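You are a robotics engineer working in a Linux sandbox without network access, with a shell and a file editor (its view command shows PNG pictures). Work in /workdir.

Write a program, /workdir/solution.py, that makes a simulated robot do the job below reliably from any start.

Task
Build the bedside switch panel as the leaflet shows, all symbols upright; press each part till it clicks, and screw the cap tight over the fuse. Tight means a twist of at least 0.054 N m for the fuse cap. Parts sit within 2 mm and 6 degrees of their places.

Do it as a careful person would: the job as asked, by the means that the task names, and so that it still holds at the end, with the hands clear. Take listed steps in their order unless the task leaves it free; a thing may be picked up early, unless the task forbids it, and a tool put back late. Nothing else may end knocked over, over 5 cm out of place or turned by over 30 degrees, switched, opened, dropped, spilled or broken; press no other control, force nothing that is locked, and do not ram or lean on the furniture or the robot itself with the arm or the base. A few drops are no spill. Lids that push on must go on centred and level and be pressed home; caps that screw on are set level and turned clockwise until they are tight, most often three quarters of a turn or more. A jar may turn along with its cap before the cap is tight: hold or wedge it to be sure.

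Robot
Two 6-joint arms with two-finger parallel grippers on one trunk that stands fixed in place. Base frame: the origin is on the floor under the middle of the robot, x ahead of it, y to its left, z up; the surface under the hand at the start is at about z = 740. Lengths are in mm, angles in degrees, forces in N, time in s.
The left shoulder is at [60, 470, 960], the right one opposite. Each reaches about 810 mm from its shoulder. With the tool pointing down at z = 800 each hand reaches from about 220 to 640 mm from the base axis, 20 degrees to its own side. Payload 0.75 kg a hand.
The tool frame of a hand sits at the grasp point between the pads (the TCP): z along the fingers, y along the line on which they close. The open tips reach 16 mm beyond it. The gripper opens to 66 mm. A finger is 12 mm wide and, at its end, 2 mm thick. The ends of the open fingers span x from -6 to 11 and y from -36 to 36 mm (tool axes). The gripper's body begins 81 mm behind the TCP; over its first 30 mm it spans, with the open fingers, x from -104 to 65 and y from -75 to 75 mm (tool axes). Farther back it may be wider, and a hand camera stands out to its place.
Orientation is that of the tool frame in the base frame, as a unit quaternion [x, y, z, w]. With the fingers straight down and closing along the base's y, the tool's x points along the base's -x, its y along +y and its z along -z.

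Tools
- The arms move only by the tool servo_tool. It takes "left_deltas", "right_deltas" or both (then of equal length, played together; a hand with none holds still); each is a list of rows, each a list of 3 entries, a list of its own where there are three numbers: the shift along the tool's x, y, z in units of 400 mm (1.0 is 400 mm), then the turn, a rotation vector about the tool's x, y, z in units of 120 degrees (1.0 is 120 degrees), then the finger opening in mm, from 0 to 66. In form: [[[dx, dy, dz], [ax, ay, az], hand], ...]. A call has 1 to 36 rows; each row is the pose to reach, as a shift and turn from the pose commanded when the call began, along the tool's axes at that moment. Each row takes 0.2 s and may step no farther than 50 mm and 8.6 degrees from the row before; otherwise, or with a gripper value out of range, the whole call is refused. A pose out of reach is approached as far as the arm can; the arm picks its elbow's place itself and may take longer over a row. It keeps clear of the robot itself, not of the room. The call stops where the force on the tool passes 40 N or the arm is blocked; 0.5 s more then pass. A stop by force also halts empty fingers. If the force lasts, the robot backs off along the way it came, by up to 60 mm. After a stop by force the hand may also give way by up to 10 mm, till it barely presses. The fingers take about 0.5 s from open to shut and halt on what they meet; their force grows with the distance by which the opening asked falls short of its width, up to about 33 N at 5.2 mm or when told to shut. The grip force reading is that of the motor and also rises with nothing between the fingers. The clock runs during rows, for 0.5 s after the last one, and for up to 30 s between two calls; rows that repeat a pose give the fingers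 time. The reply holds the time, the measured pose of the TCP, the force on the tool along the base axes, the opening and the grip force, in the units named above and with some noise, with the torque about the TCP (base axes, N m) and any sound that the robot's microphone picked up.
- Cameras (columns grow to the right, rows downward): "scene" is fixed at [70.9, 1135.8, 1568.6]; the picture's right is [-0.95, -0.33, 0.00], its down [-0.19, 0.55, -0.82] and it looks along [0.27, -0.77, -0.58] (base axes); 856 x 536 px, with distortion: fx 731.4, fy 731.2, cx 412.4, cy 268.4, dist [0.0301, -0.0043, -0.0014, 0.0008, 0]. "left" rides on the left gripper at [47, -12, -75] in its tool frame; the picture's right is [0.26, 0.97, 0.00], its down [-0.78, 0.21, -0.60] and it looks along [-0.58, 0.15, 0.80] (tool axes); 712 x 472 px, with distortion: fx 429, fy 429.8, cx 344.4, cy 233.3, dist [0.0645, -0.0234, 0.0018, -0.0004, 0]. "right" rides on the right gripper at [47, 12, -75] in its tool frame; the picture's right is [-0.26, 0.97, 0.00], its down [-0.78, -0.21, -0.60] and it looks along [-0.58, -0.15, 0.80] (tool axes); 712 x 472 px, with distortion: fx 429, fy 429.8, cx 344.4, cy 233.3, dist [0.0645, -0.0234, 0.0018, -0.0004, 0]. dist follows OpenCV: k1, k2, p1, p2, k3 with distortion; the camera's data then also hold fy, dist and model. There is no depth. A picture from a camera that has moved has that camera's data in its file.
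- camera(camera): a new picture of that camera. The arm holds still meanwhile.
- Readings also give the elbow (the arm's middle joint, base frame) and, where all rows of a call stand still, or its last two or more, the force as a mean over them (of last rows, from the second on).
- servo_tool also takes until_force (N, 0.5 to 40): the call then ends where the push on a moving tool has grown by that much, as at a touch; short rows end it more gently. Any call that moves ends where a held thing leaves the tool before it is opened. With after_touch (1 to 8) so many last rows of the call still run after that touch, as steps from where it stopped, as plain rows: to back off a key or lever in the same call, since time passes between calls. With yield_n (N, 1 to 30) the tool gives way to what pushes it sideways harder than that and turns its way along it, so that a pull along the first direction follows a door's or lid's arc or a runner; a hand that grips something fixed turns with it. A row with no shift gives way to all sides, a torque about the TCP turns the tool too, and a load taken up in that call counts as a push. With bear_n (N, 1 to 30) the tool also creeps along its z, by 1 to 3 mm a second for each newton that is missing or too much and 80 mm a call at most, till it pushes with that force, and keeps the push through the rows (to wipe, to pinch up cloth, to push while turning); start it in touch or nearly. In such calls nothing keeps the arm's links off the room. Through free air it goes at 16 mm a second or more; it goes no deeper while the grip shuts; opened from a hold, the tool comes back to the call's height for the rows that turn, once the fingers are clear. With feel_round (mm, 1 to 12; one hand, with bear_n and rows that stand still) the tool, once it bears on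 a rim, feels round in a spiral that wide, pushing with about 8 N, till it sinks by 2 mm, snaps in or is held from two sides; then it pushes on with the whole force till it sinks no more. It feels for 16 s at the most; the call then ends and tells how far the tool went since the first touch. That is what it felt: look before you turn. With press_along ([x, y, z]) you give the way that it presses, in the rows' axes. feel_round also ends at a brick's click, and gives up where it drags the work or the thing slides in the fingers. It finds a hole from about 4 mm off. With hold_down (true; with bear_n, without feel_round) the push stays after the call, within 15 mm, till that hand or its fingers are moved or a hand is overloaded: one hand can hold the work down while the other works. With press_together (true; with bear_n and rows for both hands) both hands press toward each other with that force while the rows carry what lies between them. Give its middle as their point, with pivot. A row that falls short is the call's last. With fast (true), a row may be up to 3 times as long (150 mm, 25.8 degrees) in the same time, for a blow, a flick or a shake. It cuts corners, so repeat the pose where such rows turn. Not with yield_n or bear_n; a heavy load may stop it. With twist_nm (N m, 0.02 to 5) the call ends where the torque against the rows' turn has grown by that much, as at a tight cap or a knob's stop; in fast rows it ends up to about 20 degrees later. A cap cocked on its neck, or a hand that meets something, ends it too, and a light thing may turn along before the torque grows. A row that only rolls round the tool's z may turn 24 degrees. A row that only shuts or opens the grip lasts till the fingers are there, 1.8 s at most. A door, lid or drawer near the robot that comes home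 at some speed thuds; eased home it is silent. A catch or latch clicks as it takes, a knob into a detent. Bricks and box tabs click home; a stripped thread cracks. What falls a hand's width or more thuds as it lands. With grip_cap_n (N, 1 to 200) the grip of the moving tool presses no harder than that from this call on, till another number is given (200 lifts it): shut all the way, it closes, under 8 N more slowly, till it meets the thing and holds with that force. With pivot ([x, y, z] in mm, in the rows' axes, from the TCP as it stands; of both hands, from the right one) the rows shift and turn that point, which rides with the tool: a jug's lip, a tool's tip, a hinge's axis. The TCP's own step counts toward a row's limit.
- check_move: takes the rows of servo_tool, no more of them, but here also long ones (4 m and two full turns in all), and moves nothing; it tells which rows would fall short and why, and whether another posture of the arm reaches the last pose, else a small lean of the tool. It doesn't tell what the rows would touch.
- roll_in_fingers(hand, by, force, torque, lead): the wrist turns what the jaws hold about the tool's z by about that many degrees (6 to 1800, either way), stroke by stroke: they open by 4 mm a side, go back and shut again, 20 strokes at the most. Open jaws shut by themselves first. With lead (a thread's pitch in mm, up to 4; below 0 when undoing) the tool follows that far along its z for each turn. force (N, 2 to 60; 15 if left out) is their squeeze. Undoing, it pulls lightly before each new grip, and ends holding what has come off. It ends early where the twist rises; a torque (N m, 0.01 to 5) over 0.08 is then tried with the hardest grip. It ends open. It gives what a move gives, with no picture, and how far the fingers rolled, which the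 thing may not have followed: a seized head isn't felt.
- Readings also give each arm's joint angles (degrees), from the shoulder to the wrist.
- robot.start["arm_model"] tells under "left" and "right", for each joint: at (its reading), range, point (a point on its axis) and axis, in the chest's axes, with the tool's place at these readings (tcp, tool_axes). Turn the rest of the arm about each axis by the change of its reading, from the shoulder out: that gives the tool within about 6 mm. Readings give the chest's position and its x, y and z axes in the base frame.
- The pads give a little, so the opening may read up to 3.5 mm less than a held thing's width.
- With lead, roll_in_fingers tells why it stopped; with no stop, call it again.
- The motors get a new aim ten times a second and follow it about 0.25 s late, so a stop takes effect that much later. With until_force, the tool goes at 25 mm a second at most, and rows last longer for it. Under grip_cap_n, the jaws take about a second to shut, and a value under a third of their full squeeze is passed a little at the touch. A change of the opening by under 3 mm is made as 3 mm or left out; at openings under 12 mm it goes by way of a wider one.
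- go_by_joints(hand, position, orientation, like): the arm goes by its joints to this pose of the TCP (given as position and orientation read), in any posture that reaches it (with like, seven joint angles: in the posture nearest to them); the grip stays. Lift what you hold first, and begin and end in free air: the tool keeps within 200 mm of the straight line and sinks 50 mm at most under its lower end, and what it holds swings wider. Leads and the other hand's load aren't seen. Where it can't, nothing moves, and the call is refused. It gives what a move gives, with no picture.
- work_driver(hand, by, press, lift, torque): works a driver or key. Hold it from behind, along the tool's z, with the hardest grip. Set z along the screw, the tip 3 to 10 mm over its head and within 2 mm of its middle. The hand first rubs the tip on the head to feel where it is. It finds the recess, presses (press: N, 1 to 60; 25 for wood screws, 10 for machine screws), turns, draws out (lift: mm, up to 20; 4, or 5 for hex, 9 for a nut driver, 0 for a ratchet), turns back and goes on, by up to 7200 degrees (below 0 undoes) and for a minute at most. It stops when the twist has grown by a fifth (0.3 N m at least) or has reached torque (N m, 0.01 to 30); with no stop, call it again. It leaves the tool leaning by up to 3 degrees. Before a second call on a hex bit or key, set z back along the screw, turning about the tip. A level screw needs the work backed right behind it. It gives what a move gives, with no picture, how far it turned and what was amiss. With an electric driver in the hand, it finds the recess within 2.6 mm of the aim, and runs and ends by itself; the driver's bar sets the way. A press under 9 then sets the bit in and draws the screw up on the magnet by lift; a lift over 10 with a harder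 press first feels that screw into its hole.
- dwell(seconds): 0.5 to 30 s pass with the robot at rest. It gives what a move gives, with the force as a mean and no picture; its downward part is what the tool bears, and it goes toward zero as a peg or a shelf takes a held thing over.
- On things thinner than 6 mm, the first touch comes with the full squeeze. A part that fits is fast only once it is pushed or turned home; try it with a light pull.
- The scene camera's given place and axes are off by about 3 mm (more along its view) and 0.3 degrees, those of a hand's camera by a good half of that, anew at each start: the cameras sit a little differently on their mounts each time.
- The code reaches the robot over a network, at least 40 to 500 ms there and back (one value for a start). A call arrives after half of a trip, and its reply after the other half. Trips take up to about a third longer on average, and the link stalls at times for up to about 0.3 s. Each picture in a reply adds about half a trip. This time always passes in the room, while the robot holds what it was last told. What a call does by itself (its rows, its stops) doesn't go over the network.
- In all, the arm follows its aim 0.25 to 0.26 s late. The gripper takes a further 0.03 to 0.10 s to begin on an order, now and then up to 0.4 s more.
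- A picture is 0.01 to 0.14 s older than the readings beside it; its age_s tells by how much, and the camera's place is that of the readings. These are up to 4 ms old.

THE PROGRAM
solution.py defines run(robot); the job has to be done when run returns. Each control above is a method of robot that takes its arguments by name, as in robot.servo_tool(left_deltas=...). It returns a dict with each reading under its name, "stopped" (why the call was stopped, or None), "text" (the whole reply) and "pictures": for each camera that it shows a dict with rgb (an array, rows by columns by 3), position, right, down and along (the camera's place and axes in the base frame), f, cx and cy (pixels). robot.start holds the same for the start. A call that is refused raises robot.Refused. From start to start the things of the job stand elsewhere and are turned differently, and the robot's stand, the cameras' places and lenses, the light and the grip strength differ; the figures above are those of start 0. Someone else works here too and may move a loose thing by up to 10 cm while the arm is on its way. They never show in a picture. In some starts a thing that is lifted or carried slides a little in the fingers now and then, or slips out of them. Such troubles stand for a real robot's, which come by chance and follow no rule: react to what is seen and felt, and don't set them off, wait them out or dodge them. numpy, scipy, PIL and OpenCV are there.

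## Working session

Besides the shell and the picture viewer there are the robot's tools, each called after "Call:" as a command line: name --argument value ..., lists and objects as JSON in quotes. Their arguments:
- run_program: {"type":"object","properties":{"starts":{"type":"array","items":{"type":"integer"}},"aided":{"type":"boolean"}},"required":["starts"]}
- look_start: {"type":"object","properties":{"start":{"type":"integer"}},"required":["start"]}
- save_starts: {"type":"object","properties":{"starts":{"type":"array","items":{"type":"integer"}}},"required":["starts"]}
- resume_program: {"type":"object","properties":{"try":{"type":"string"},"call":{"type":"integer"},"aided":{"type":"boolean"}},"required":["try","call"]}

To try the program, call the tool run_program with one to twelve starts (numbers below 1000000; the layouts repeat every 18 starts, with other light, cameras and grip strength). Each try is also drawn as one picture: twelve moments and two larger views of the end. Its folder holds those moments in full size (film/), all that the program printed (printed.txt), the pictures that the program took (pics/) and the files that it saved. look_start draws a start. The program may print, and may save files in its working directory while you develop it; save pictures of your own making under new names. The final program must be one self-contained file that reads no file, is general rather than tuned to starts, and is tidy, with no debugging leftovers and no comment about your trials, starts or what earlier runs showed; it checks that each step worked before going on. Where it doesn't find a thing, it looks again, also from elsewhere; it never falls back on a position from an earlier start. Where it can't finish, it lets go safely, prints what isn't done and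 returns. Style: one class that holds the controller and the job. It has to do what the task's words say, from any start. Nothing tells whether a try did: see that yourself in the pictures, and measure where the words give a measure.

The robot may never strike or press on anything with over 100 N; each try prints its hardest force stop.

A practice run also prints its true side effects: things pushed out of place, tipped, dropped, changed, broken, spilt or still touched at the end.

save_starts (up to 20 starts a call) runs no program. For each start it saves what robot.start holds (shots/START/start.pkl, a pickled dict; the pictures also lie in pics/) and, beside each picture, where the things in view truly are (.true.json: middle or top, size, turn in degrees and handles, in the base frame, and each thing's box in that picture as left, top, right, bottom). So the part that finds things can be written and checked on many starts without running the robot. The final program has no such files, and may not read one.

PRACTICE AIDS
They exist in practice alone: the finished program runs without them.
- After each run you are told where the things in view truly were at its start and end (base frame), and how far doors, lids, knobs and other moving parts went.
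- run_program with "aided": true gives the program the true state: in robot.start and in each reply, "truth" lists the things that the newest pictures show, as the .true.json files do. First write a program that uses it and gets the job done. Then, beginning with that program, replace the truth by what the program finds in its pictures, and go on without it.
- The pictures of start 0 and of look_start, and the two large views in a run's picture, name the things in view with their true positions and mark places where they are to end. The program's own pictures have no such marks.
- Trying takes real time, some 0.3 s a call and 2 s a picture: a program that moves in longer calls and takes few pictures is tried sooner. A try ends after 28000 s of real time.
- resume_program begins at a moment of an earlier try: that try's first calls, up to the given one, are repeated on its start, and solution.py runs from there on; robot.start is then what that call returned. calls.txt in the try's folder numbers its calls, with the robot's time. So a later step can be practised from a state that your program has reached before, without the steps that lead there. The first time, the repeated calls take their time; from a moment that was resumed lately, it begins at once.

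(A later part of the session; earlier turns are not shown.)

```bash
cd /workdir && cat src/l_job.py devwrap.py
```

```text
    # ------------------------------------------------------------ fitting the parts

    def see_panel(self, picture, part):
        """The panel's pose as a picture from near by has it, in which a part hides some of it."""
        fit = self.fit(self.panel, [picture], NEAR, others=[part], reach=7)
        if fit.count >= 60 and fit.share < 0.5:
            self.panel.checked = False
            raise Setback('the panel is not as it was')
        self.seen = fit.pose if fit.count >= 60 else self.panel.pose
        self.panel.pose = shift(*self.seen[:2, 3], TABLE) @ turn('z', heading(self.seen))
        return self.seen

    def miss(self, hand, tool):
        """How far the fingertips are from where they would be with the tool at this pose."""
        return ((self.tool(hand) - tool) @ [0, 0, TIP, 1])[:3]

    def choose_seat(self, hand):
        """The pose on the panel that suits the arm best for the held part; for the cap, one that leaves it a turn."""
        arm = self.arms[hand]
        seats = self.seats(arm.held, np.eye(4))
        poses = self.panel.pose @ seats @ arm.grip
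        q = self.angles(hand, poses)
        way = abs(q[:, 5] - 120 * SIDE[hand]) / 50 if arm.held.kind == 'cap' else abs(q - arm.q).sum(-1) / 1000
        cost = np.nan_to_num(self.effort(hand, poses) + way, nan=np.inf, posinf=np.inf)
        if not np.isfinite(cost.min()):
            raise Setback('its seat is out of reach')
        return seats[cost.argmin()]

    def sink(self, hand, tool):
        """Lowers the held part gently to a pose, wiggling it if it catches. False if it stays above."""
        self.slide(hand, tool, step=1.5, push=0)
        for across in (4, 4 if self.arms[hand].held.kind in ROUND else 6):
            if self.miss(hand, tool)[2] > 2.7:
                self.wiggle(hand, tool, 6, across)
        return self.miss(hand, tool)[2] <= 2.7

    def enter(self, hand, seat):
        """Lowers the held part into its seat, anew if it catches. Gives the tool's pose for the seat."""
        arm = self.arms[hand]
        hover, stages, depths = STAGES.get(arm.held.kind, STAGES['module'])
        self.travel(hand, shift(z=hover) @ self.panel.pose @ seat @ arm.grip)
        inward = unit((shoulder(hand) - centre(arm.held)) * [1, 1, 0])
        for near, aside in AIMS:
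            picture = self.check_hold(hand)
            tool = self.see_panel(picture, arm.held) @ seat @ arm.grip
            self.clicked, aim = False, shift(*(near * inward + aside * np.cross(Z, inward))) @ tool
            if all(self.settle(hand, shift(z=height) @ aim, 0.6, 3, step=4) and self.miss(hand, aim)[2] < height + 3
                   for height in stages) and all(self.sink(hand, shift(z=height) @ aim) for height in depths):
                return shift(*self.miss(hand, tool)[:2] / 2) @ tool
            self.slide(hand, shift(z=hover - self.miss(hand, aim)[2]) @ self.tool(hand), step=10)
        raise Setback('it does not go in')

    def press(self, hand, tool, limit):
        """Presses down toward a pose, harder and harder up to a force, till something clicks."""
        for push in range(2, 60, 7):
            if self.clicked or not self.slide(hand, tool, push=-push * Z, step=4):
                break
            if not 0.4 * push - 4 < self.arms[hand].force[2] < limit:
                break
        gap = self.miss(hand, tool)[2]
        self.slide(hand, self.tool(hand), push=0)
        return gap

    def press_on(self, hand, point, limit=40):
        """Presses on a point of the panel with the fingers shut. Gives how far above it they ended."""
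        bearings, leans = (grid.ravel() for grid in np.meshgrid(np.arange(0, 360, 15), (0, -12, 12, 25)))
        poses = shift(z=7 * np.sin(np.radians(abs(leans)))) @ tool_at(apply(self.seen, point)[0], bearings, leans)
        cost = self.effort(hand, poses) + abs(self.angles(hand, poses) - self.arms[hand].q).sum(-1) / 300
        if not np.isfinite(cost).any():
            raise Setback('that is out of reach')
        tool = poses[np.nanargmin(cost + abs(leans) / 20)]
        self.travel(hand, shift(z=26) @ tool, 0)
        self.settle(hand, shift(z=14) @ tool, 1.2, 2, step=7)
        self.slide(hand, tool, step=3, push=-2 * Z)
        for across in (4, 6, 8):
            if self.miss(hand, tool)[2] > 6:
                self.wiggle(hand, shift(z=5) @ tool, 5, across)
        gap = self.press(hand, tool, limit) if self.miss(hand, tool)[2] <= 6 else self.miss(hand, tool)[2]
        self.slide(hand, shift(z=35) @ tool, step=15)
        return gap

    def press_home(self, hand, thing, seat):
        """Presses on a part that stands in its seat till it clicks."""
        top = thing.shape.corners[:, 2].max()
        spots = {'socket': [(0, 0, top)], 'regulator': [(0, 0, top)], 'holder': [(0, 0, top)], 'knob': [(0, 0, top)],
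                 'frame': [(0, 0, top), (45, 0, top), (-45, 0, top)], 'cover': [(0, 0, top), (45, 0, top), (-45, 0, top)]}
        spots = spots.get(thing.kind, [(0, 0, top - 1.6 * (top > FACE))])
        for spot in (spots * 3)[:4]:
            if not self.clicked and self.press_on(hand, apply(seat, np.array(spot))[0]) > 6:
                break
        if not self.clicked:
            thing.checked = False
            raise Setback('it does not click')

    def rolls(self, hand, tool, way):
        """Poses in which the tool goes round the cap's neck as far as the wrist can; way 1 is clockwise."""
        neck = (self.panel.pose @ self.part('cap').seat)[:3, 3]
        poses = shift(*neck) @ turn('z', -way * np.arange(6, 300, 6)) @ shift(*-neck) @ tool
        return poses[np.minimum.accumulate(np.minimum(self.room(hand, poses) + 4,
                                                      150 - abs(self.angles(hand, poses)[:, 5]))
                                           + 20 * (np.arange(len(poses)) < 3)) > 0]

    def take_cap_anew(self, hand, way):
        """Lets go of the cap on its neck, turns the wrist against the way and takes the cap again."""
        cap = self.part('cap')
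        self.fingers(hand, 34)
        for stage in ('turn', 'centre'):
            panel = self.see_panel(self.snap(hand), cap)
            tool = tool_at((panel @ cap.seat)[:3, 3] + 8 * Z, heading(self.tool(hand)))
            cap.pose = self.panel.pose @ cap.seat
            self.settle(hand, tool, 0.6, 3, step=5)
            if stage == 'turn':
                self.follow(hand, self.angles(hand, np.vstack([tool[None], self.rolls(hand, tool, -way)])))
        if self.fingers(hand, 0) < 10:
            cap.fallen, cap.checked = True, False
            self.release(hand, 66)
            raise Setback('it is not on its neck')
        return tool

    def turn_cap(self, hand, tool, way, most):
        """Turns the cap on its neck by so many degrees, or till it stands firm against two grips running.
        Gives the angle."""
        arm, twists, firm = self.arms[hand], [], 0
        for _ in range(12):
            poses, width, begun = self.rolls(hand, tool, way), arm.width, len(twists)
            for k in range(0, len(poses) - 1, 2):
                pair = shift(z=-way * k / 40) @ poses[k:k + 2]
                free = self.follow(hand, self.angles(hand, pair), push=-3 * Z) and arm.width > width - 1.5
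                twists.append(way * arm.twist)
                if not free or len(twists) > max(8, begun + 2) and np.mean(twists[-3:]) > np.median(twists) + 0.06:
                    firm += 1
                    break
                if 12 * len(twists) > most:
                    return most
            else:
                firm = 0
            if firm == 2:
                break
            tool = self.take_cap_anew(hand, way)
        return 12 * len(twists)

    def screw(self, hand, tool):
        """Screws the cap, which stands on its neck, tight, and feels whether it has come down."""
        arm = self.arms[hand]
        cap, arm.held = arm.held, None
        angle = self.turn_cap(hand, shift(z=3.8) @ tool, 1, 1500)
        self.release(hand, 30)
        cap.pose = self.panel.pose @ cap.seat
        if abs(self.press_on(hand, apply(cap.seat, 19 * Z)[0], 5)) > 2.2:
            self.slide(hand, shift(z=-45) @ self.tool(hand), 34, step=6)
            self.turn_cap(hand, self.take_cap_anew(hand, -1), -1, angle % 1500 + 30)
            arm.held, arm.hold, arm.grip = cap, arm.width, inv(shift(z=4) @ cap.pose) @ self.tool(hand)
            raise Setback('it does not take the thread')

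    def insert(self, thing, hand):
        """Fits the held part."""
        arm, seat = self.arms[hand], self.choose_seat(hand)
        tool = self.enter(hand, seat)
        if thing.kind == 'cap':
            self.screw(hand, tool)
        else:
            if thing.kind not in ('cover', 'fuse') and norm(arm.grip[:2, 3]) < 50:
                self.press(hand, tool, 29)
            self.release(hand, arm.width + 9)
            thing.pose = self.panel.pose @ seat
            if thing.kind != 'fuse':
                self.press_home(hand, thing, seat)
        self.join(thing, seat)

    def join(self, thing, seat):
        """From now on the part is one with the panel."""
        thing.fitted = True
        added = [(colour, apply(seat, solid)) for colour, solid in thing.shape.solids]
        self.panel.shape = make_shape(*self.panel.shape.solids, *added, step=4)

    def install(self, thing):
        """Takes a part from where it lies to its seat, changing the grip on the table as often as need be."""
        for other in self.parts:
            lost = other.pose is None or other.fallen and not other.checked
            if lost and (other is thing or thing.kind in PLATES and not other.fitted):
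                self.relocate(other)
        for other in self.others(thing) if thing.kind in PLATES else []:
            if other.shape.radius < 50 and inside(centre(other), thing, 5):
                self.set_aside(other)
        for _ in range(5):
            plan = self.take(thing, lambda: self.plan(thing))
            if plan.spot is None:
                return self.insert(thing, plan.hand)
            self.put(plan.hand, plan.spot)
        raise Setback('no grip leads to its seat')

    # ------------------------------------------------------------ the job

    def prepare(self):
        """Surveys the table, calibrates both arms on the big parts and finds the small ones."""
        big = [self.panel, self.part('frame'), self.part('cover')]
        pictures = self.survey('right') + self.survey('left')
        for thing in big:
            found = self.search(thing, pictures, (380, 700, -560, 560))
            if not found:
                raise Setback(f'the {thing.kind} is not to be seen')
            thing.pose = found[0][1]
        self.calibrate_by(pictures, big, rough=True)
        for hand, plate in (('left', big[1]), ('right', big[2])):
            pictures += self.views(hand, centre(plate), 235, ((-75, -10), (-25, 15), (25, -30), (75, -10)))
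            pictures += self.views(hand, centre(self.panel), 270, ((0, -10),))
        for _ in range(2):
            good, share = self.calibrate_by(pictures, big)
        if share < 0.75 or min(sum(sighting.hand == hand for sighting in good) for hand in SIDE) < 6:
            raise Setback('the pictures do not agree')
        for kind in ('fuse', 'privacy', 'cooling', 'housekeeping', 'holder'):
            self.find(self.part(kind), pictures, AREA)
        for group in LOOK_ALIKES:
            self.share_out([thing for thing in self.parts if thing.kind in group], pictures)
        for kind in ('knob', 'cap'):
            self.find(self.part(kind), pictures, AREA)
        for thing, picture in product(self.parts, pictures):
            if thing.kind in WIDE and thing.pose is not None and not thing.known:
                self.read_face(thing, picture)
        for thing in self.parts:
            thing.known = thing.checked = False
        for thing in big:
            thing.checked = True
        self.carve(pictures)
        self.keep(good)

    def attempt(self, what, step, *arguments, tries=7):
        """Does a step, starting it again after a setback. False if it never worked."""
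        for self.setbacks in range(tries):
            try:
                self.recover()
                step(*arguments)
                return True
            except (Setback, ValueError, self.robot.Refused) as setback:
                self.report(what, setback)
        return False

    @staticmethod
    def report(what, setback):
        print(f'{what}: {setback}')

    def recover(self):
        """Makes sure of the panel's place and empties the hands."""
        if self.moored and not self.panel.checked:
            self.relocate(self.panel)
        for hand, arm in self.arms.items():
            if arm.held:
                self.put_away(hand)
        if self.blocked:
            self.make_room(self.blocked)

    def retire(self):
        for hand in SIDE:
            self.park(hand)

    def run(self):
        ready = bool(self.sightings) or self.attempt('survey', self.prepare, tries=3)
        ready = ready and (self.moored or self.attempt('base', self.bring_base))
        for thing in self.parts:
            ready = ready and (thing.fitted or self.attempt(thing.kind, self.install, thing))
        self.attempt('clearing the hands', self.retire, tries=3)
        left = [thing.kind for thing in self.parts if not thing.fitted]
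        print('Not fitted: ' + ', '.join(left) if left else 'The panel is built.')


def run(robot):
    PanelBuilder(robot).run()
"development wrapper: logging, truth comparison, checkpoints"
import sys,os,pickle,time,copy,traceback
sys.path.insert(0,'/workdir')
np.set_printoptions(suppress=True,linewidth=220,formatter={'float':'{:.1f}'.format})
NAME={'switch panel base':'base','grid frame':'frame','cover plate':'cover','fuse block':'block','light switch':'light','lamp switch':'lamp','cooling switch':'cooling','privacy switch':'privacy','housekeeping switch':'housekeeping','charger module':'charger','socket module':'socket','fuse holder':'holder','fan regulator':'regulator','regulator knob':'knob','fuse cap':'cap','fuse':'fuse'}
class Stop(Exception): pass
class Spy:
    def __init__(s,robot): s.r=robot; s.start=robot.start; s.n=0; s.truth=None; s.wait=0; s.Refused=robot.Refused
    def __getattr__(s,name):
        def call(**k):
            s.n+=1; t=time.time(); r=getattr(s.r,name)(**k); s.wait+=time.time()-t
            if name=='camera': s.truth=r.get('truth'); s.shot=r['pictures'][k['camera']]
            if r.get('stopped'): LOG('   STOPPED',r['stopped'][:150])
            for l in r['text'].split('\n'):
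                if l.startswith('heard') or 'out of reach' in l: LOG('   ',l[:160])
            return r
        return call
FLOG=open('log.txt','w')
def LOG(*a): print('#%d'%SPY.n,*a,file=FLOG,flush=True)
def tp(p): return '%s y%.1f t%.1f'%(p[:3,3]-[0,0,740],heading(p) if abs(p[2,2])>.5 else np.degrees(np.arctan2(-p[1,2],-p[0,2])),np.degrees(np.arccos(np.clip(p[2,2],-1,1)))) if p is not None else None
def small(t): return Record(**{k:v for k,v in vars(t).items() if k!='shape'})
class Dev(PanelBuilder):
    def save(s,tag):
        if getattr(s,'saved',None)==SPY.n and tag!='end': return
        s.saved=SPY.n
        pickle.dump({k:v for k,v in vars(s).items() if k not in('robot',)},open('ck_%d.pkl'%SPY.n,'wb')); LOG('====',tag,'real %.0f sim %.0f'%(time.time()-T0,s.reply['time_s']))
    def snap(s,hand):
        p=super().snap(hand); p.n=SPY.n; sh=SPY.shot
        os.makedirs('d',exist_ok=True); cv2.imwrite('d/%04d.png'%SPY.n,sh['rgb'][...,::-1])
        pickle.dump(dict(hand=hand,shot={k:v for k,v in sh.items() if k!='rgb'},arms=copy.deepcopy({h:Record(**{k:(v if k!='held' else v and [t is v for t in s.things].index(True)) for k,v in vars(a).items()}) for h,a in s.arms.items()}),things=[small(t) for t in s.things],truth=SPY.truth),open('d/%04d.pkl'%SPY.n,'wb'))
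        return p
    def tr(s,t):
        if not SPY.truth or t.pose is None: return ''
        l=[x for x in SPY.truth if x['name'] in NAME]
        if not l: return ''
        x=min(l,key=lambda x:norm(x['centre']-centre(t))+10*(NAME[x['name']]!=t.kind)); return '| true %s d=%s y%d t%d z%s'%(NAME[x['name']],centre(t)-x['centre'],x['yaw'],x['tilt'],x['foot_top_z'][0])
    def fit_near(s,*a,**k):
        f=super().fit_near(*a,**k); s.fits=getattr(s,'fits',[])+[f]; return f
    def plan_drag(s):
        p=super().plan_drag(); LOG('  drag',p.hand,p.grip[:3,3],'->',tp(p.spot[-1])); return p
    def fit(s,*a,**k):
        s.lastfit=f=super().fit(*a,**k); return f
    def calibrate_by(s,pictures,things,rough=False):
        r=super().calibrate_by(pictures,things,rough); LOG('calibrate',len(r[0]),'share %.2f'%r[1],[tp(t.pose) for t in things]); return r
    def find(s,t,pictures,region,odd=False):
        r=super().find(t,pictures,region,odd); LOG('  find',t.kind,r,tp(t.pose)); return r
    def observe(s,t,pictures):
        b=t.pose; s.fits=[]; r=super().observe(t,pictures); s.lastfit=max(s.fits,key=lambda f:f.share) if s.fits else s.lastfit; LOG('  observe',t.kind,r,'%.2f/%d'%(s.lastfit.share,s.lastfit.count),tp(t.pose),'known' if t.known else '','moved %.1f %.1f'%apart(b,t.pose) if t.pose is not None else '',s.tr(t)); return r
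    def plan(s,t,aside=False):
        t0=time.time(); p=super().plan(t,aside); LOG('  plan',t.kind,p.hand,'lean %.0f'%np.degrees(np.arccos(np.clip(-(t.pose@p.grip)[2,2],-1,1))),'q',s.angles(p.hand,t.pose@p.grip).round(),'->',tp(p.spot),'%.1fs'%(time.time()-t0)); return p
    def choose_berth(s):
        b=super().choose_berth(); LOG('berth',tp(b)); return b
    def check_hold(s,hand):
        a=s.arms[hand]; g=a.grip; p=super().check_hold(hand); LOG('  hold',a.held.kind,'w',a.width,'%.2f/%d'%(s.lastfit.share,s.lastfit.count),to_vector(inv(g)@a.grip),s.tr(a.held)); return p
    def see_panel(s,picture,part):
        b=s.panel.pose
        try: return super().see_panel(picture,part)
        finally: LOG('  aim','%.2f/%d'%(s.lastfit.share,s.lastfit.count),'panel moved',to_vector(inv(b)@s.lastfit.pose))
    def wiggle(s,hand,pose,down,across):
        r=super().wiggle(hand,pose,down,across); LOG('    wiggle',across,'miss',s.miss(hand,pose),'F',s.arms[hand].force); return r
    def press_on(s,hand,point,limit=40):
        r=super().press_on(hand,point,limit); LOG('   press_on',point,'gap %.1f'%r,s.clicked); return r
    def turn_cap(s,hand,*a):
        s.save('turn cap'); s.tw=[]; r=super().turn_cap(hand,*a); LOG('   turned',r,' '.join('%d'%round(100*x) for x in s.tw)); s.tw=None; return r
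    def take_cap_anew(s,hand,way):
        w=s.arms[hand].width; tw,s.tw=getattr(s,'tw',None),None; r=super().take_cap_anew(hand,way); s.tw=tw
        LOG('   regrip w %.1f -> %.1f q6 %.0f'%(w,s.arms[hand].width,s.arms[hand].q[5]),s.tr(s.part('cap'))); return r
    def follow(s,hand,*a,**k):
        r=super().follow(hand,*a,**k)
        if getattr(s,'tw',None) is not None: s.tw.append(s.arms[hand].twist)
        return r
    def insert(s,t,hand):
        s.save('insert '+t.kind); return super().insert(t,hand)
    def retire(s):
        if all(t.fitted for t in s.parts):
            s.views('right',centre(s.panel),260,[(0,-10)]); LOG('FINAL',verdict(SPY.truth))
        super().retire()
    def slide(s,hand,pose,*a,**k):
        r=super().slide(hand,pose,*a,**k); arm=s.arms[hand]
        if k.get('step',25)<=4: LOG('    slide push',norm(k.get('push',0)),'miss',((s.tool(hand)-pose)@[0,0,TIP,1])[:3],'F',arm.force,'w',arm.width)
        return r
    def attempt(s,what,step,*a,**k):
        s.save(what)
        if what==STOP_AT: raise Stop()
        return super().attempt(what,step,*a,**k)
    def take(s,t,choose):
        s.save('take '+t.kind); return super().take(t,choose)
    def report(s,what,setback):
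        LOG('!! SETBACK',traceback.format_exc().split('\n')[-2]); s.nset=getattr(s,'nset',0)+1; print(what,setback)
        if isinstance(setback,ValueError): LOG(traceback.format_exc()[-900:])
        if s.nset>MAX_SETBACKS: raise Stop()
def verdict(truth):
    if not truth: return ''
    b=[x for x in truth if x['name']=='switch panel base']
    if not b: return 'no base'
    P=shift(*b[0]['centre'][:2],TABLE)@turn('z',b[0]['yaw']); out=[]
    for k,seat in LEAFLET:
        c=apply(P@seat,SHAPES[k].middle)[0]; l=[x for x in truth if NAME.get(x['name'])==k]
        if not l: out.append(k+' unseen'); continue
        x=min(l,key=lambda x:norm(x['centre']-c)); d=x['centre']-c; dy=wrap(x['yaw']-b[0]['yaw'])
        if norm(d[:2])>2.5 or abs(d[2])>1.3 or x['tilt']>3 or (k not in ROUND+('cover',) and abs(dy)>4): out.append('%s %s %d'%(k,d,dy))
    return out
def refresh(J):
    seats={id(t):s for t,(k,s) in zip(J.parts,LEAFLET)}
    for t in J.things[1:]: t.shape=SHAPES[t.kind]; t.seat=seats.get(id(t))
def run(robot):
    global SPY,T0
    SPY=Spy(robot); T0=time.time()
    if RESUME:
        J=Dev.__new__(Dev); vars(J).update(pickle.load(open('/workdir/runs/'+RESUME,'rb'))); J.robot=SPY; SPY.n=int(RESUME.split('_')[-1][:-4]); J.clicked=getattr(J,'clicked',False); J.blocked=getattr(J,'blocked',None); J.setbacks=J.nset=0; refresh(J); J.carve([])
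    else: J=Dev(SPY)
    try:
        if SCRIPT: SCRIPT(J)
        else: J.run()
    except Stop: print('stopped')
    except Exception: LOG('CRASH',traceback.format_exc()[-1500:]); print('CRASH')
    finally:
        import resource; J.save('end'); LOG('cpu %.0f rss %d'%(time.process_time(),resource.getrusage(0).ru_maxrss/1000)); J.save('end')
```

Call:
run_program --starts '[0,8,10,3]' --aided true

```text
start 0: the program ran to its end; ended at 1515 s after 766 calls; force stops 0; side effects: none; picture: runs/045_start0/film.png
truly, at the start (base frame, mm): switch panel base middle [566.0, 102.0, 766.0], turned -100.0 degrees; fuse middle [440.0, -208.0, 756.0], turned -90.0 degrees; grid frame middle [620.0, 347.0, 745.0], turned 82.0 degrees; light switch middle [448.0, 296.0, 751.0], turned 116.0 degrees; light switch middle [478.0, -90.0, 751.0], turned -23.0 degrees; lamp switch middle [363.0, 426.0, 751.0], turned -50.0 degrees; cooling switch middle [443.0, 369.0, 751.0], turned -157.0 degrees; fan regulator middle [380.0, -105.0, 761.0], turned -169.0 degrees; socket module middle [401.0, 129.0, 755.0], turned -27.0 degrees; charger module middle [412.0, -307.0, 751.0], turned 31.0 degrees; privacy switch middle [437.0, 455.0, 751.0], turned 90.0 degrees; housekeeping switch middle [373.0, 18.0, 751.0], turned 93.0 degrees; fuse holder middle [321.0, 174.0, 751.0], turned -169.0 degrees; fuse cap middle [300.0, -131.0, 749.0], turned -77.0 degrees; cover plate middle [613.0, -189.0, 745.0], turned 89.0 degrees; regulator knob middle [486.0, -315.0, 747.0], turned 172.0 degrees
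truly, at the end (base frame, mm): switch panel base middle [387.0, 18.0, 766.0], turned -103.0 degrees; grid frame middle [387.0, 18.0, 793.0], turned -103.0 degrees; light switch middle [428.0, 43.0, 795.0], turned -102.0 degrees; light switch middle [433.0, 65.0, 795.0], turned -103.0 degrees; lamp switch middle [423.0, 22.0, 795.0], turned -102.0 degrees; cooling switch middle [418.0, 0.0, 795.0], turned -103.0 degrees; fan regulator middle [411.0, -33.0, 798.0], turned -102.0 degrees; socket module middle [362.0, 70.0, 793.0], turned -103.0 degrees; charger module middle [355.0, 37.0, 793.0], turned -103.0 degrees; privacy switch middle [350.0, 15.0, 795.0], turned -103.0 degrees; housekeeping switch middle [345.0, -7.0, 795.0], turned -103.0 degrees; fuse holder middle [340.0, -29.0, 795.0], turned -103.0 degrees; fuse cap middle [340.0, -29.0, 818.0], turned 26.0 degrees; cover plate middle [387.0, 18.0, 799.0], turned 77.0 degrees; regulator knob middle [411.0, -33.0, 816.0], turned -121.0 degrees; vane middle [377.0, -482.0, 778.0], turned -90.0 degrees
base it slipped out of the fingers
The panel is built.

start 8: the program ran to its end; ended at 1279 s after 792 calls; force stops 0; side effects: none; picture: runs/045_start8/film.png
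truly, at the start (base frame, mm): switch panel base middle [586.0, 119.0, 766.0], turned -14.0 degrees; fuse middle [410.0, -194.0, 756.0], turned -95.0 degrees; grid frame middle [572.0, 361.0, 745.0], turned -166.0 degrees; light switch middle [393.0, 232.0, 751.0], turned -26.0 degrees; light switch middle [320.0, 13.0, 751.0], turned -166.0 degrees; lamp switch middle [387.0, 73.0, 751.0], turned -5.0 degrees; cooling switch middle [346.0, 141.0, 751.0], turned -16.0 degrees; fan regulator middle [371.0, -306.0, 761.0], turned 62.0 degrees; socket module middle [410.0, 385.0, 755.0], turned 114.0 degrees; charger module middle [329.0, -92.0, 751.0], turned 135.0 degrees; privacy switch middle [358.0, 463.0, 751.0], turned -149.0 degrees; housekeeping switch middle [415.0, 140.0, 751.0], turned -158.0 degrees; fuse holder middle [420.0, -29.0, 751.0], turned -9.0 degrees; fuse cap middle [331.0, -186.0, 759.0], turned -119.0 degrees; cover plate middle [586.0, -185.0, 745.0], turned -75.0 degrees; regulator knob middle [578.0, -194.0, 757.0], turned 94.0 degrees
truly, at the end (base frame, mm): switch panel base middle [373.0, 42.0, 766.0], turned -79.0 degrees; fuse middle [349.0, -20.0, 811.0], turned -94.0 degrees; grid frame middle [373.0, 42.0, 793.0], turned -79.0 degrees; light switch middle [397.0, 104.0, 795.0], turned -79.0 degrees; light switch middle [401.0, 82.0, 795.0], turned -79.0 degrees; lamp switch middle [406.0, 60.0, 795.0], turned -79.0 degrees; cooling switch middle [410.0, 38.0, 795.0], turned -80.0 degrees; fan regulator middle [416.0, 5.0, 798.0], turned -80.0 degrees; socket module middle [331.0, 80.0, 793.0], turned -79.0 degrees; charger module middle [337.0, 47.0, 793.0], turned -80.0 degrees; privacy switch middle [341.0, 25.0, 795.0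], turned -79.0 degrees; housekeeping switch middle [345.0, 3.0, 795.0], turned -79.0 degrees; fuse holder middle [349.0, -19.0, 795.0], turned -80.0 degrees; fuse cap middle [349.0, -19.0, 818.0], turned -140.0 degrees; cover plate middle [373.0, 42.0, 799.0], turned -79.0 degrees; regulator knob middle [416.0, 5.0, 816.0], turned 150.0 degrees
frame the fingers missed it
The panel is built.

start 10: the program ran to its end; ended at 1513 s after 909 calls; force stops 0; side effects: none; picture: runs/045_start10/film.png
truly, at the start (base frame, mm): switch panel base middle [526.0, 156.0, 766.0], turned -92.0 degrees; fuse middle [352.0, -134.0, 756.0], turned -86.0 degrees; grid frame middle [496.0, 383.0, 745.0], turned -88.0 degrees; light switch middle [380.0, 134.0, 751.0], turned 153.0 degrees; light switch middle [370.0, -22.0, 757.0], turned -76.0 degrees; lamp switch middle [332.0, 425.0, 751.0], turned 168.0 degrees; cooling switch middle [351.0, 211.0, 751.0], turned 138.0 degrees; fan regulator middle [359.0, 42.0, 761.0], turned 173.0 degrees; socket module middle [507.0, 531.0, 755.0], turned -2.0 degrees; charger module middle [339.0, -216.0, 751.0], turned -159.0 degrees; privacy switch middle [290.0, 509.0, 751.0], turned 48.0 degrees; housekeeping switch middle [286.0, 72.0, 751.0], turned 96.0 degrees; fuse holder middle [278.0, -53.0, 751.0], turned 166.0 degrees; fuse cap middle [369.0, -71.0, 749.0], turned 9.0 degrees; cover plate middle [515.0, -134.0, 745.0], turned -82.0 degrees; regulator knob middle [608.0, -135.0, 751.0], turned 82.0 degrees
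truly, at the end (base frame, mm): switch panel base middle [342.0, 98.0, 766.0], turned -94.0 degrees; fuse middle [303.0, 44.0, 811.0], turned -109.0 degrees; grid frame middle [342.0, 98.0, 793.0], turned -94.0 degrees; light switch middle [380.0, 152.0, 795.0], turned -94.0 degrees; light switch middle [379.0, 129.0, 795.0], turned -94.0 degrees; lamp switch middle [377.0, 107.0, 795.0], turned -94.0 degrees; cooling switch middle [376.0, 84.0, 795.0], turned -93.0 degrees; fan regulator middle [374.0, 51.0, 798.0], turned -94.0 degrees; socket module middle [310.0, 145.0, 793.0], turned -94.0 degrees; charger module middle [308.0, 111.0, 793.0], turned -93.0 degrees; privacy switch middle [306.0, 89.0, 795.0], turned -94.0 degrees; housekeeping switch middle [305.0, 66.0, 795.0], turned -94.0 degrees; fuse holder middle [303.0, 44.0, 795.0], turned -94.0 degrees; fuse cap middle [303.0, 44.0, 818.0], turned 78.0 degrees; cover plate middle [342.0, 98.0, 799.0], turned -94.0 degrees; regulator knob middle [505.0, -159.0, 747.0], turned 134.0 degrees
knob no grip leads to its seat
knob there is no way to take it
knob there is no way to take it
knob there is no way to take it
knob there is no way to take it
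knob there is no way to take it
knob there is no way to take it
Not fitted: knob

start 3: the program ran to its end; ended at 1312 s after 819 calls; force stops 1, the hardest at 40 N; side effects: none; picture: runs/045_start3/film.png
truly, at the start (base frame, mm): switch panel base middle [598.0, -30.0, 766.0], turned -92.0 degrees; grid frame middle [639.0, 262.0, 745.0], turned -177.0 degrees; light switch middle [346.0, 385.0, 751.0], turned -80.0 degrees; light switch middle [319.0, -226.0, 751.0], turned -57.0 degrees; lamp switch middle [464.0, -30.0, 751.0], turned 165.0 degrees; cooling switch middle [343.0, 53.0, 751.0], turned 83.0 degrees; fan regulator middle [395.0, -163.0, 761.0], turned 38.0 degrees; socket module middle [337.0, 135.0, 755.0], turned -174.0 degrees; charger module middle [404.0, -8.0, 751.0], turned 10.0 degrees; privacy switch middle [419.0, 321.0, 751.0], turned 176.0 degrees; housekeeping switch middle [437.0, 66.0, 751.0], turned -8.0 degrees; fuse holder middle [351.0, 226.0, 751.0], turned -65.0 degrees; fuse cap middle [326.0, -128.0, 749.0], turned 143.0 degrees; cover plate middle [570.0, -273.0, 745.0], turned 82.0 degrees; regulator knob middle [605.0, -220.0, 752.0], turned -159.0 degrees; fuse block middle [386.0, -339.0, 745.0], turned -75.0 degrees
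truly, at the end (base frame, mm): switch panel base middle [373.0, 16.0, 766.0], turned -90.0 degrees; fuse middle [337.0, -40.0, 811.0], turned -84.0 degrees; grid frame middle [373.0, 16.0, 793.0], turned -90.0 degrees; light switch middle [408.0, 72.0, 795.0], turned -90.0 degrees; light switch middle [408.0, 50.0, 796.0], turned -90.0 degrees; cooling switch middle [407.0, 5.0, 795.0], turned -91.0 degrees; fan regulator middle [407.0, -29.0, 798.0], turned -90.0 degrees; socket module middle [338.0, 61.0, 793.0], turned -90.0 degrees; charger module middle [338.0, 28.0, 793.0], turned -90.0 degrees; privacy switch middle [337.0, 5.0, 795.0], turned -91.0 degrees; housekeeping switch middle [337.0, -17.0, 795.0], turned -90.0 degrees; fuse holder middle [337.0, -40.0, 795.0], turned -90.0 degrees; cover plate middle [373.0, 16.0, 799.0], turned 90.0 degrees; vane middle [377.0, -538.0, 778.0], turned -90.0 degrees; vane middle [377.0, -582.0, 778.0], turned -90.0 degrees; vane middle [457.0, -538.0, 778.0], turned -90.0 degrees
cover there is no way to take it
The panel is built.
```

View /workdir/runs/045_start0/film.png

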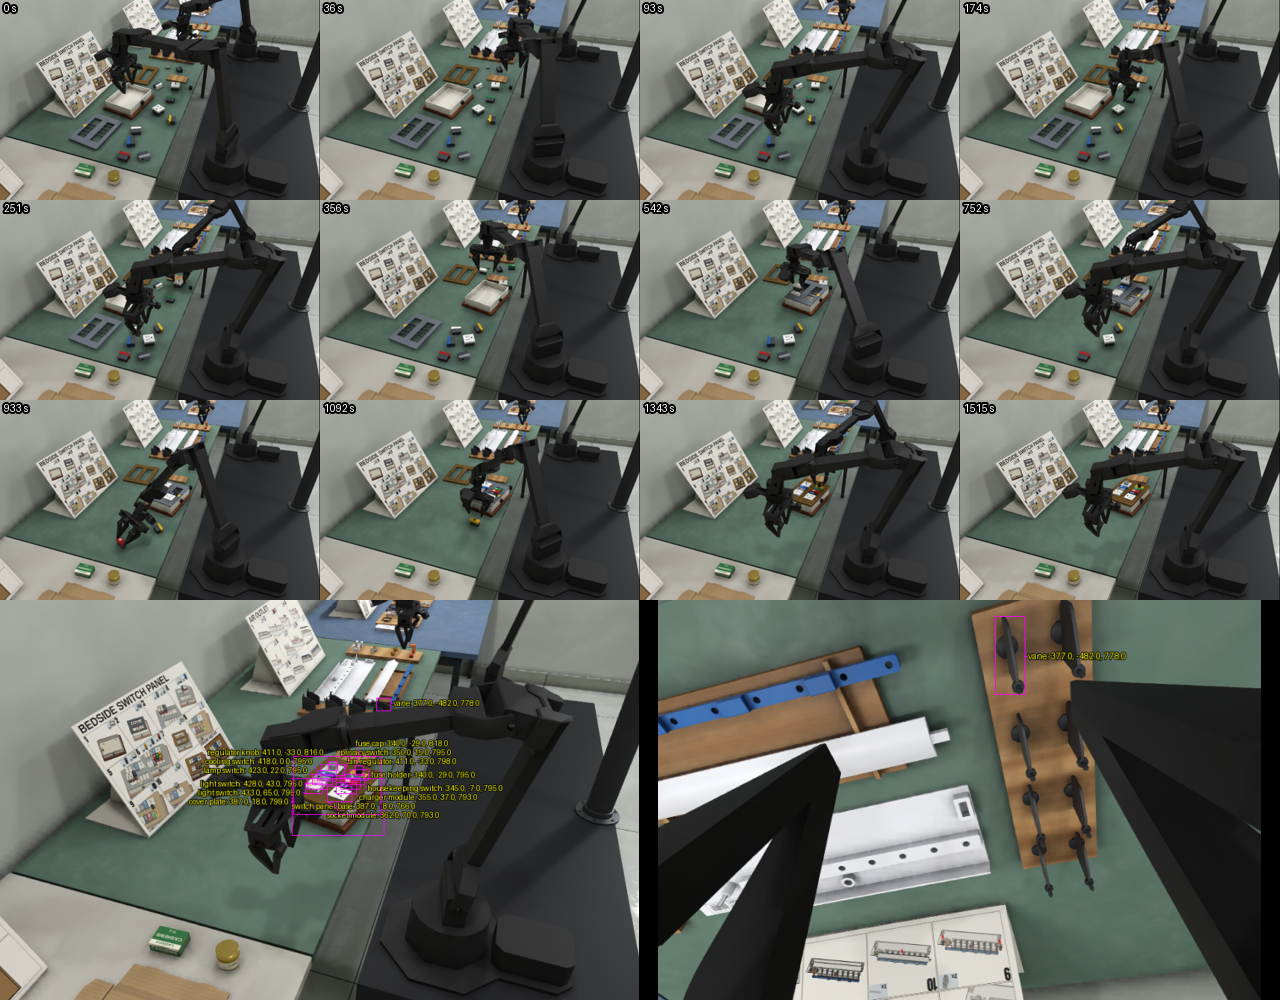

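```bash
cd /workdir && cat sm.py lg.sh && python3 sm.py 045; for s in 0 8 3; do grep -E "turned|regrip|press_on \[56|FINAL" runs/045_start$s/log.txt | cut -c1-700; done
```

```text
"sm.py run...: one-line story of each run"
import sys,re,glob
for pat in sys.argv[1:]:
  for d in sorted(glob.glob('/workdir/runs/'+pat+'*')):
    out=[]; last=None; L=open(d+'/log.txt').read().split('\n'); takes=0; F=0
    for i,l in enumerate(L):
        m=re.match(r'#(\d+) +(.*)',l)
        if not m: continue
        n,t=m.groups()
        if t.startswith('==== take'): out.append('+')
        elif t.startswith('===='): out.append(' %s@%s'%(t.split()[1][:5],n))
        elif t.startswith('heard'):
            f=re.search(r'F \[\S+ \S+ (\S+)\] w (\S+)',L[i+1]); out.append('(%s%s)'%(t[7:].replace('snap',''),'%.0f%s'%(float(f[1]),'p'*(float(f[2])<1)) if f else ''))
        elif t.startswith('STOPPED'): out.append('[STOP@%s]'%n)
        elif t.startswith('!!'): out.append('[!%s@%s]'%(t.split('Setback:')[-1].strip()[:28],n))
        elif t.startswith('CRASH'): out.append('[CRASH@%s]'%n)
        elif t.startswith('observe') and ' False ' in t: out.append('[gone %s@%s]'%(t.split()[1][:5],n))
        elif t.startswith('drag'): pass
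    print(d.split('/')[-1]+':',''.join(out),re.findall(r'real \d+ sim \d+',L[-2])[:1])
#!/bin/bash
# lg.sh run [from] [to] [pattern]
awk -F'[# ]' -v a=${2:-0} -v b=${3:-99999} '!/^#/ || ($2>=a && $2<=b)' runs/$1/log.txt | grep -v "  find" | grep -E "${4:-.}" | cut -c1-${W:-150}
045_start0:  surve@0 base@59++[STOP@95][!it slipped out of the finger@95]+[gone regul@97]+++ frame@178 inser@187(26) light@200 inser@206(22) light@222+ inser@243(31) lamp@261+ inser@282(24) cooli@300+ inser@322(27) regul@340 inser@349(17) socke@363 inser@372(21) charg@389++ inser@420(27) priva@439+ inser@459(19) house@475 inser@481(20) holde@497++ inser@530(28) cover@546 inser@553(31p) fuse@575 inser@582 cap@592 inser@597 turn@606 knob@741 inser@748(20) clear@762 end@766 end@766 ['real 1267 sim 1515']
045_start10:  surve@0 base@59+[gone light@74]+++++ frame@189 inser@196(33) light@209++ inser@241(34) light@258 inser@266(24p) lamp@290+ inser@311(19) cooli@327++ inser@359(28) regul@376 inser@383(19) socke@400 inser@408(25) charg@425+ inser@446() priva@464++ inser@500(32) house@517+ inser@538(25) holde@554+ inser@576(29) cover@590 inser@596(31p) fuse@617 inser@624 cap@633 inser@640 turn@650 knob@784++++[!no grip leads to its seat@854]++[!there is no way to take it@871]+[!there is no way to take it@877]+[!there is no way to take it@883]+[!there is no way to take it@889]+[!there is no way to take it@895]+[!there is no way to take it@901] end@909 end@909 ['real 1373 sim 1513']
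045_start3:  surve@0 base@59+++++ frame@161 inser@168(26p) light@203++ inser@237(28) light@254++ inser@290(27)(pop) lamp@306+ inser@325(37)[STOP@343](pop) cooli@345 inser@350(16) regul@366 inser@372(22) socke@389 inser@396(27) charg@416 inser@421(23) priva@438+ inser@459(20) house@474 inser@480(27) holde@495+ inser@517(31) cover@534[!there is no way to take it@534]++ inser@562(34p) fuse@581 inser@588 cap@597 inser@605 turn@614 knob@758 inser@766(30) clear@815 end@819 end@819 ['real 1248 sim 1312']
045_start8:  surve@0 base@59++[gone house@84]+++++[gone charg@163][gone charg@175]++ frame@241[!the fingers missed it@251]+ inser@256(23) light@269+ inser@288(27) light@303+ inser@321(29) lamp@336 inser@341(24) cooli@358 inser@366(29) regul@382 inser@389(22) socke@405 inser@411(22) charg@426 inser@435(26) priva@449++ inser@479(19) house@494++ inser@527(24) holde@540 inser@549(21) cover@565+ inser@584(24p) fuse@605 inser@611 cap@620 inser@627 turn@634 knob@769 inser@775(26) clear@788 end@792 end@792 ['real 1088 sim 1279']
#640    regrip w 16.3 -> 15.8 q6 -148 | true cap d=[-4.8 -1.1 -3.2] y-56 t0 z811.0
#676    regrip w 15.4 -> 16.5 q6 -147 | true cap d=[-4.4 -0.8 -1.2] y22 t0 z810.0
#710    regrip w 16.5 -> 16.3 q6 -147 | true cap d=[-5.0 -1.0 -0.2] y96 t0 z809.0
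#728    regrip w 16.3 -> 16.5 q6 -147 | true cap d=[-4.1 -0.8 -0.2] y26 t0 z808.0
#731    turned 960 5 7 8 1 4 -1 0 0 9 2 4 0 1 1 0 -2 -1 -3 -3 -2 0 3 7 7 0 -1 8 -2 5 0 3 -1 1 5 1 2 5 -2 4 1 6 8 4 2 4 4 0 6 0 1 5 5 6 3 3 -2 4 2 6 5 5 3 -2 3 -2 5 0 1 4 -3 4 0 6 6 7 10 35 15 32 22
#741    press_on [56.2 -35.0 87.3] gap -0.4 False
#764 FINAL ['fuse unseen']
#668    regrip w 16.3 -> 16.6 q6 -147 | true cap d=[4.6 4.9 -3.2] y136 t0 z811.0
#704    regrip w 16.6 -> 16.3 q6 -146 | true cap d=[4.4 4.5 -1.2] y-151 t0 z810.0
#740    regrip w 16.2 -> 16.6 q6 -146 | true cap d=[4.6 4.8 -0.2] y-74 t0 z809.0
#757    regrip w 16.6 -> 16.4 q6 -146 | true cap d=[5.4 5.2 -0.2] y-140 t0 z808.0
#760    turned 948 8 0 4 3 1 -1 3 6 1 5 5 2 3 7 1 2 -1 0 2 0 0 -1 0 3 4 3 1 -1 6 3 2 4 2 5 1 6 6 2 4 3 -3 0 -1 5 2 0 7 4 5 4 4 1 3 1 4 3 5 3 0 5 -2 3 6 4 1 3 -1 3 4 2 3 1 2 7 11 28 25 24 33
#769    press_on [56.2 -35.0 87.3] gap -0.5 False
#790 FINAL []
#648    regrip w 15.4 -> 16.0 q6 -144 | true cap d=[5.8 -4.5 -3.2] y-38 t0 z811.0
#683    regrip w 15.7 -> 16.0 q6 -144 | true cap d=[5.7 -4.9 -2.2] y41 t0 z810.0
#719    regrip w 15.7 -> 16.6 q6 -144 | true cap d=[5.5 -4.2 -1.2] y110 t0 z809.0
#745    regrip w 16.3 -> 16.3 q6 -145 | true cap d=[5.4 -4.7 -0.2] y-59 t0 z808.0
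#748    turned 1056 3 2 5 6 4 6 -3 -3 0 1 -1 -1 0 2 -1 3 0 2 3 4 1 5 5 2 4 1 2 4 2 3 -2 3 -1 0 3 6 2 4 6 2 2 0 -1 3 0 4 -5 4 6 6 6 2 4 -3 -1 -1 1 2 3 -1 -3 4 4 -5 2 5 4 3 0 3 2 4 3 -2 3 2 5 2 2 -1 1 2 5 15 15 33 29 26
#758    press_on [56.2 -35.0 87.3] gap -0.0 False
#817 FINAL ['light [0.0 0.2 2.0] 0', 'lamp [0.0 -0.2 2.0] -1']
```

```bash
cd /workdir && W=170 ./lg.sh 045_start3 284 350; sed -n '300,348p' runs/045_start3/calls.txt | cut -c1-160
```

```text
#284   observe light True 0.67/156 [356.4 -232.2 0.0] y139.6 t0.0 known moved 2.9 0.4 | true light d=[5.4 -4.2 -0.6] y140 t0 z740.0
#284   plan light right lean 30 q [55.0 29.0 114.0 -41.0 49.0 125.0] -> None 0.0s
#290 ==== insert light real 410 sim 517
#292   hold light w 43.8 0.74/124 [-0.4 1.1 2.6 0.3 -0.4 -0.1] | true light d=[6.6 -4.8 1.4] y-90 t1 z820.0
#292   aim 0.64/137 panel moved [0.1 -0.4 2.1 -0.1 0.1 -0.1]
#293     slide push 0.0 miss [0.2 -0.5 0.1] F [10.2 11.1 -1.9] w 43.8
#294     slide push 0.0 miss [-0.2 -0.8 -1.1] F [1.4 2.4 3.2] w 43.8
#295     slide push 0.0 miss [-1.1 -1.2 -1.1] F [-8.3 -9.1 1.4] w 43.8
#296     slide push 0.0 miss [-0.9 -0.8 -1.2] F [-8.7 -8.6 -1.2] w 43.8
#297     slide push 0.0 miss [0.4 1.4 2.8] F [-4.1 -4.2 4.0] w 43.8
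#298     wiggle 4 miss [-2.2 -2.4 -9.7] F [-1.1 -0.6 1.3]
#299     slide push 0.0 miss [-1.1 -1.2 -1.5] F [-4.6 -4.7 -3.1] w 43.8
#300     slide push 2.0 miss [-0.5 0.1 1.4] F [-4.1 -5.6 6.5] w 43.8
#301     slide push 9.0 miss [-0.2 0.2 1.2] F [0.6 -1.3 14.3] w 43.8
#302     slide push 16.0 miss [-0.0 0.1 1.0] F [-0.1 -3.1 22.2] w 43.8
#303     heard: snap
#303     slide push 23.0 miss [-0.0 0.0 0.8] F [-8.2 -9.2 26.6] w 43.8
#305     heard: pop
#306 ==== lamp real 431 sim 542
#306   plan lamp right lean 40 q [9.0 32.0 121.0 49.0 55.0 29.0] -> [340.0 -260.0 0.0] y140.0 t0.0 0.6s
#308   observe lamp True 0.81/151 [318.4 -275.8 9.5] y120.1 t86.0 known moved 1.7 0.1 | true lamp d=[5.1 -4.8 -0.3] y121 t86 z739.0
#308   plan lamp right lean 40 q [9.0 32.0 121.0 49.0 55.0 29.0] -> [340.0 -260.0 0.0] y140.0 t0.0 0.7s
#314   hold lamp w 43.8 0.92/118 [-1.0 -1.0 0.4 -0.2 -0.0 0.2] | true lamp d=[3.6 -3.1 0.9] y140 t0 z758.0
#317     slide push 0.0 miss [-0.0 0.0 1.2] F [-4.2 -5.7 10.0] w 43.8
#319 ==== take lamp real 448 sim 566
#319   plan lamp right lean 30 q [55.0 25.0 122.0 -44.0 46.0 129.0] -> None 0.0s
#321   observe lamp True 0.65/156 [341.5 -262.1 0.0] y139.8 t0.0 known moved 2.6 0.2 | true lamp d=[5.5 -4.1 -0.6] y140 t0 z740.0
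#321   plan lamp right lean 20 q [49.0 23.0 123.0 -32.0 40.0 113.0] -> None 0.0s
#325 ==== insert lamp real 453 sim 572
#327   hold lamp w 43.8 0.66/124 [-0.5 0.4 1.7 0.2 0.6 -0.3] | true lamp d=[6.9 -4.9 2.1] y-90 t1 z819.0
#327   aim 0.68/177 panel moved [1.8 -1.7 2.0 -0.1 0.1 0.2]
#328     slide push 0.0 miss [1.2 0.6 0.4] F [11.1 11.8 -2.2] w 43.8
#329     slide push 0.0 miss [1.4 0.5 0.2] F [10.0 11.0 -3.4] w 43.8
#330     slide push 0.0 miss [-0.3 -0.7 -0.6] F [3.5 5.4 -2.9] w 43.8
#331     slide push 0.0 miss [-0.2 -0.6 0.6] F [0.8 1.8 2.4] w 43.8
#332     slide push 0.0 miss [-1.1 -0.8 -1.0] F [-4.0 -3.0 0.4] w 43.8
#333     slide push 0.0 miss [0.5 0.1 0.8] F [-5.0 -6.4 -1.0] w 43.8
#334     slide push 0.0 miss [0.3 1.6 2.9] F [3.2 4.3 4.8] w 43.8
#335     wiggle 4 miss [-3.8 -4.2 -15.2] F [-2.3 -3.3 0.7]
#336     slide push 0.0 miss [-0.1 0.5 -1.3] F [6.2 6.3 -3.9] w 43.8
#337     slide push 2.0 miss [-0.3 0.0 1.6] F [-2.5 -2.2 7.0] w 43.8
#338     slide push 9.0 miss [-0.2 0.2 1.4] F [-5.4 -8.8 14.1] w 43.8
#339     slide push 16.0 miss [-0.0 0.3 1.3] F [-9.3 -12.3 22.2] w 43.8
#340     slide push 23.0 miss [-0.2 0.0 1.4] F [5.5 6.0 19.5] w 43.8
#341     slide push 30.0 miss [-0.3 -0.2 1.2] F [8.1 9.6 26.8] w 43.8
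#342     heard: snap
#342     slide push 37.0 miss [-0.5 -0.4 0.8] F [-6.2 -7.9 37.2] w 43.8
#343    STOPPED stopped in row 1 (right hand): the force on the tool passed its limit at 40 N (the readings are from after the stop); the commanded pose is now the me
#343     heard: pop
#345 ==== cooling real 478 sim 601
#345   plan cooling right lean 20 q [22.0 32.0 105.0 31.0 44.0 78.0] -> None 0.0s
#347   observe cooling True 0.77/130 [432.2 -243.2 -0.0] y-80.8 t0.0 known moved 1.0 0.8 | true cooling d=[5.2 -5.2 -0.7] y-80 t0 z740.0
#347   plan cooling right lean 20 q [22.0 32.0 105.0 31.0 44.0 79.0] -> None 0.0s
#350 ==== insert cooling real 483 sim 611
300 535.5 s servo_tool
301 536.4 s servo_tool
302 537.3 s servo_tool
303 538.2 s servo_tool
304 539.2 s servo_tool
305 540.5 s servo_tool
306 542.0 s servo_tool
307 547.6 s servo_tool
308 547.7 s camera
309 549.6 s servo_tool
310 551.3 s servo_tool
311 552.1 s servo_tool
312 554.1 s servo_tool
313 558.6 s servo_tool
314 558.8 s camera
315 560.0 s servo_tool
316 560.8 s servo_tool
317 561.9 s servo_tool
318 564.2 s servo_tool
319 565.5 s servo_tool
320 566.8 s servo_tool
321 567.0 s camera
322 568.4 s servo_tool
323 569.3 s servo_tool
324 571.0 s servo_tool
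325 572.5 s servo_tool
326 577.8 s servo_tool
327 577.9 s camera
328 579.3 s servo_tool
329 580.2 s servo_tool
330 581.0 s servo_tool
331 582.5 s servo_tool
332 583.4 s servo_tool
333 584.2 s servo_tool
334 586.1 s servo_tool
335 590.0 s servo_tool
336 592.1 s servo_tool
337 593.4 s servo_tool
338 594.2 s servo_tool
339 595.1 s servo_tool
340 596.0 s servo_tool
341 596.8 s servo_tool
342 597.7 s servo_tool
343 598.5 s servo_tool
344 599.8 s servo_tool
345 601.2 s servo_tool
346 606.6 s servo_tool
347 606.8 s camera
348 608.0 s servo_tool
```

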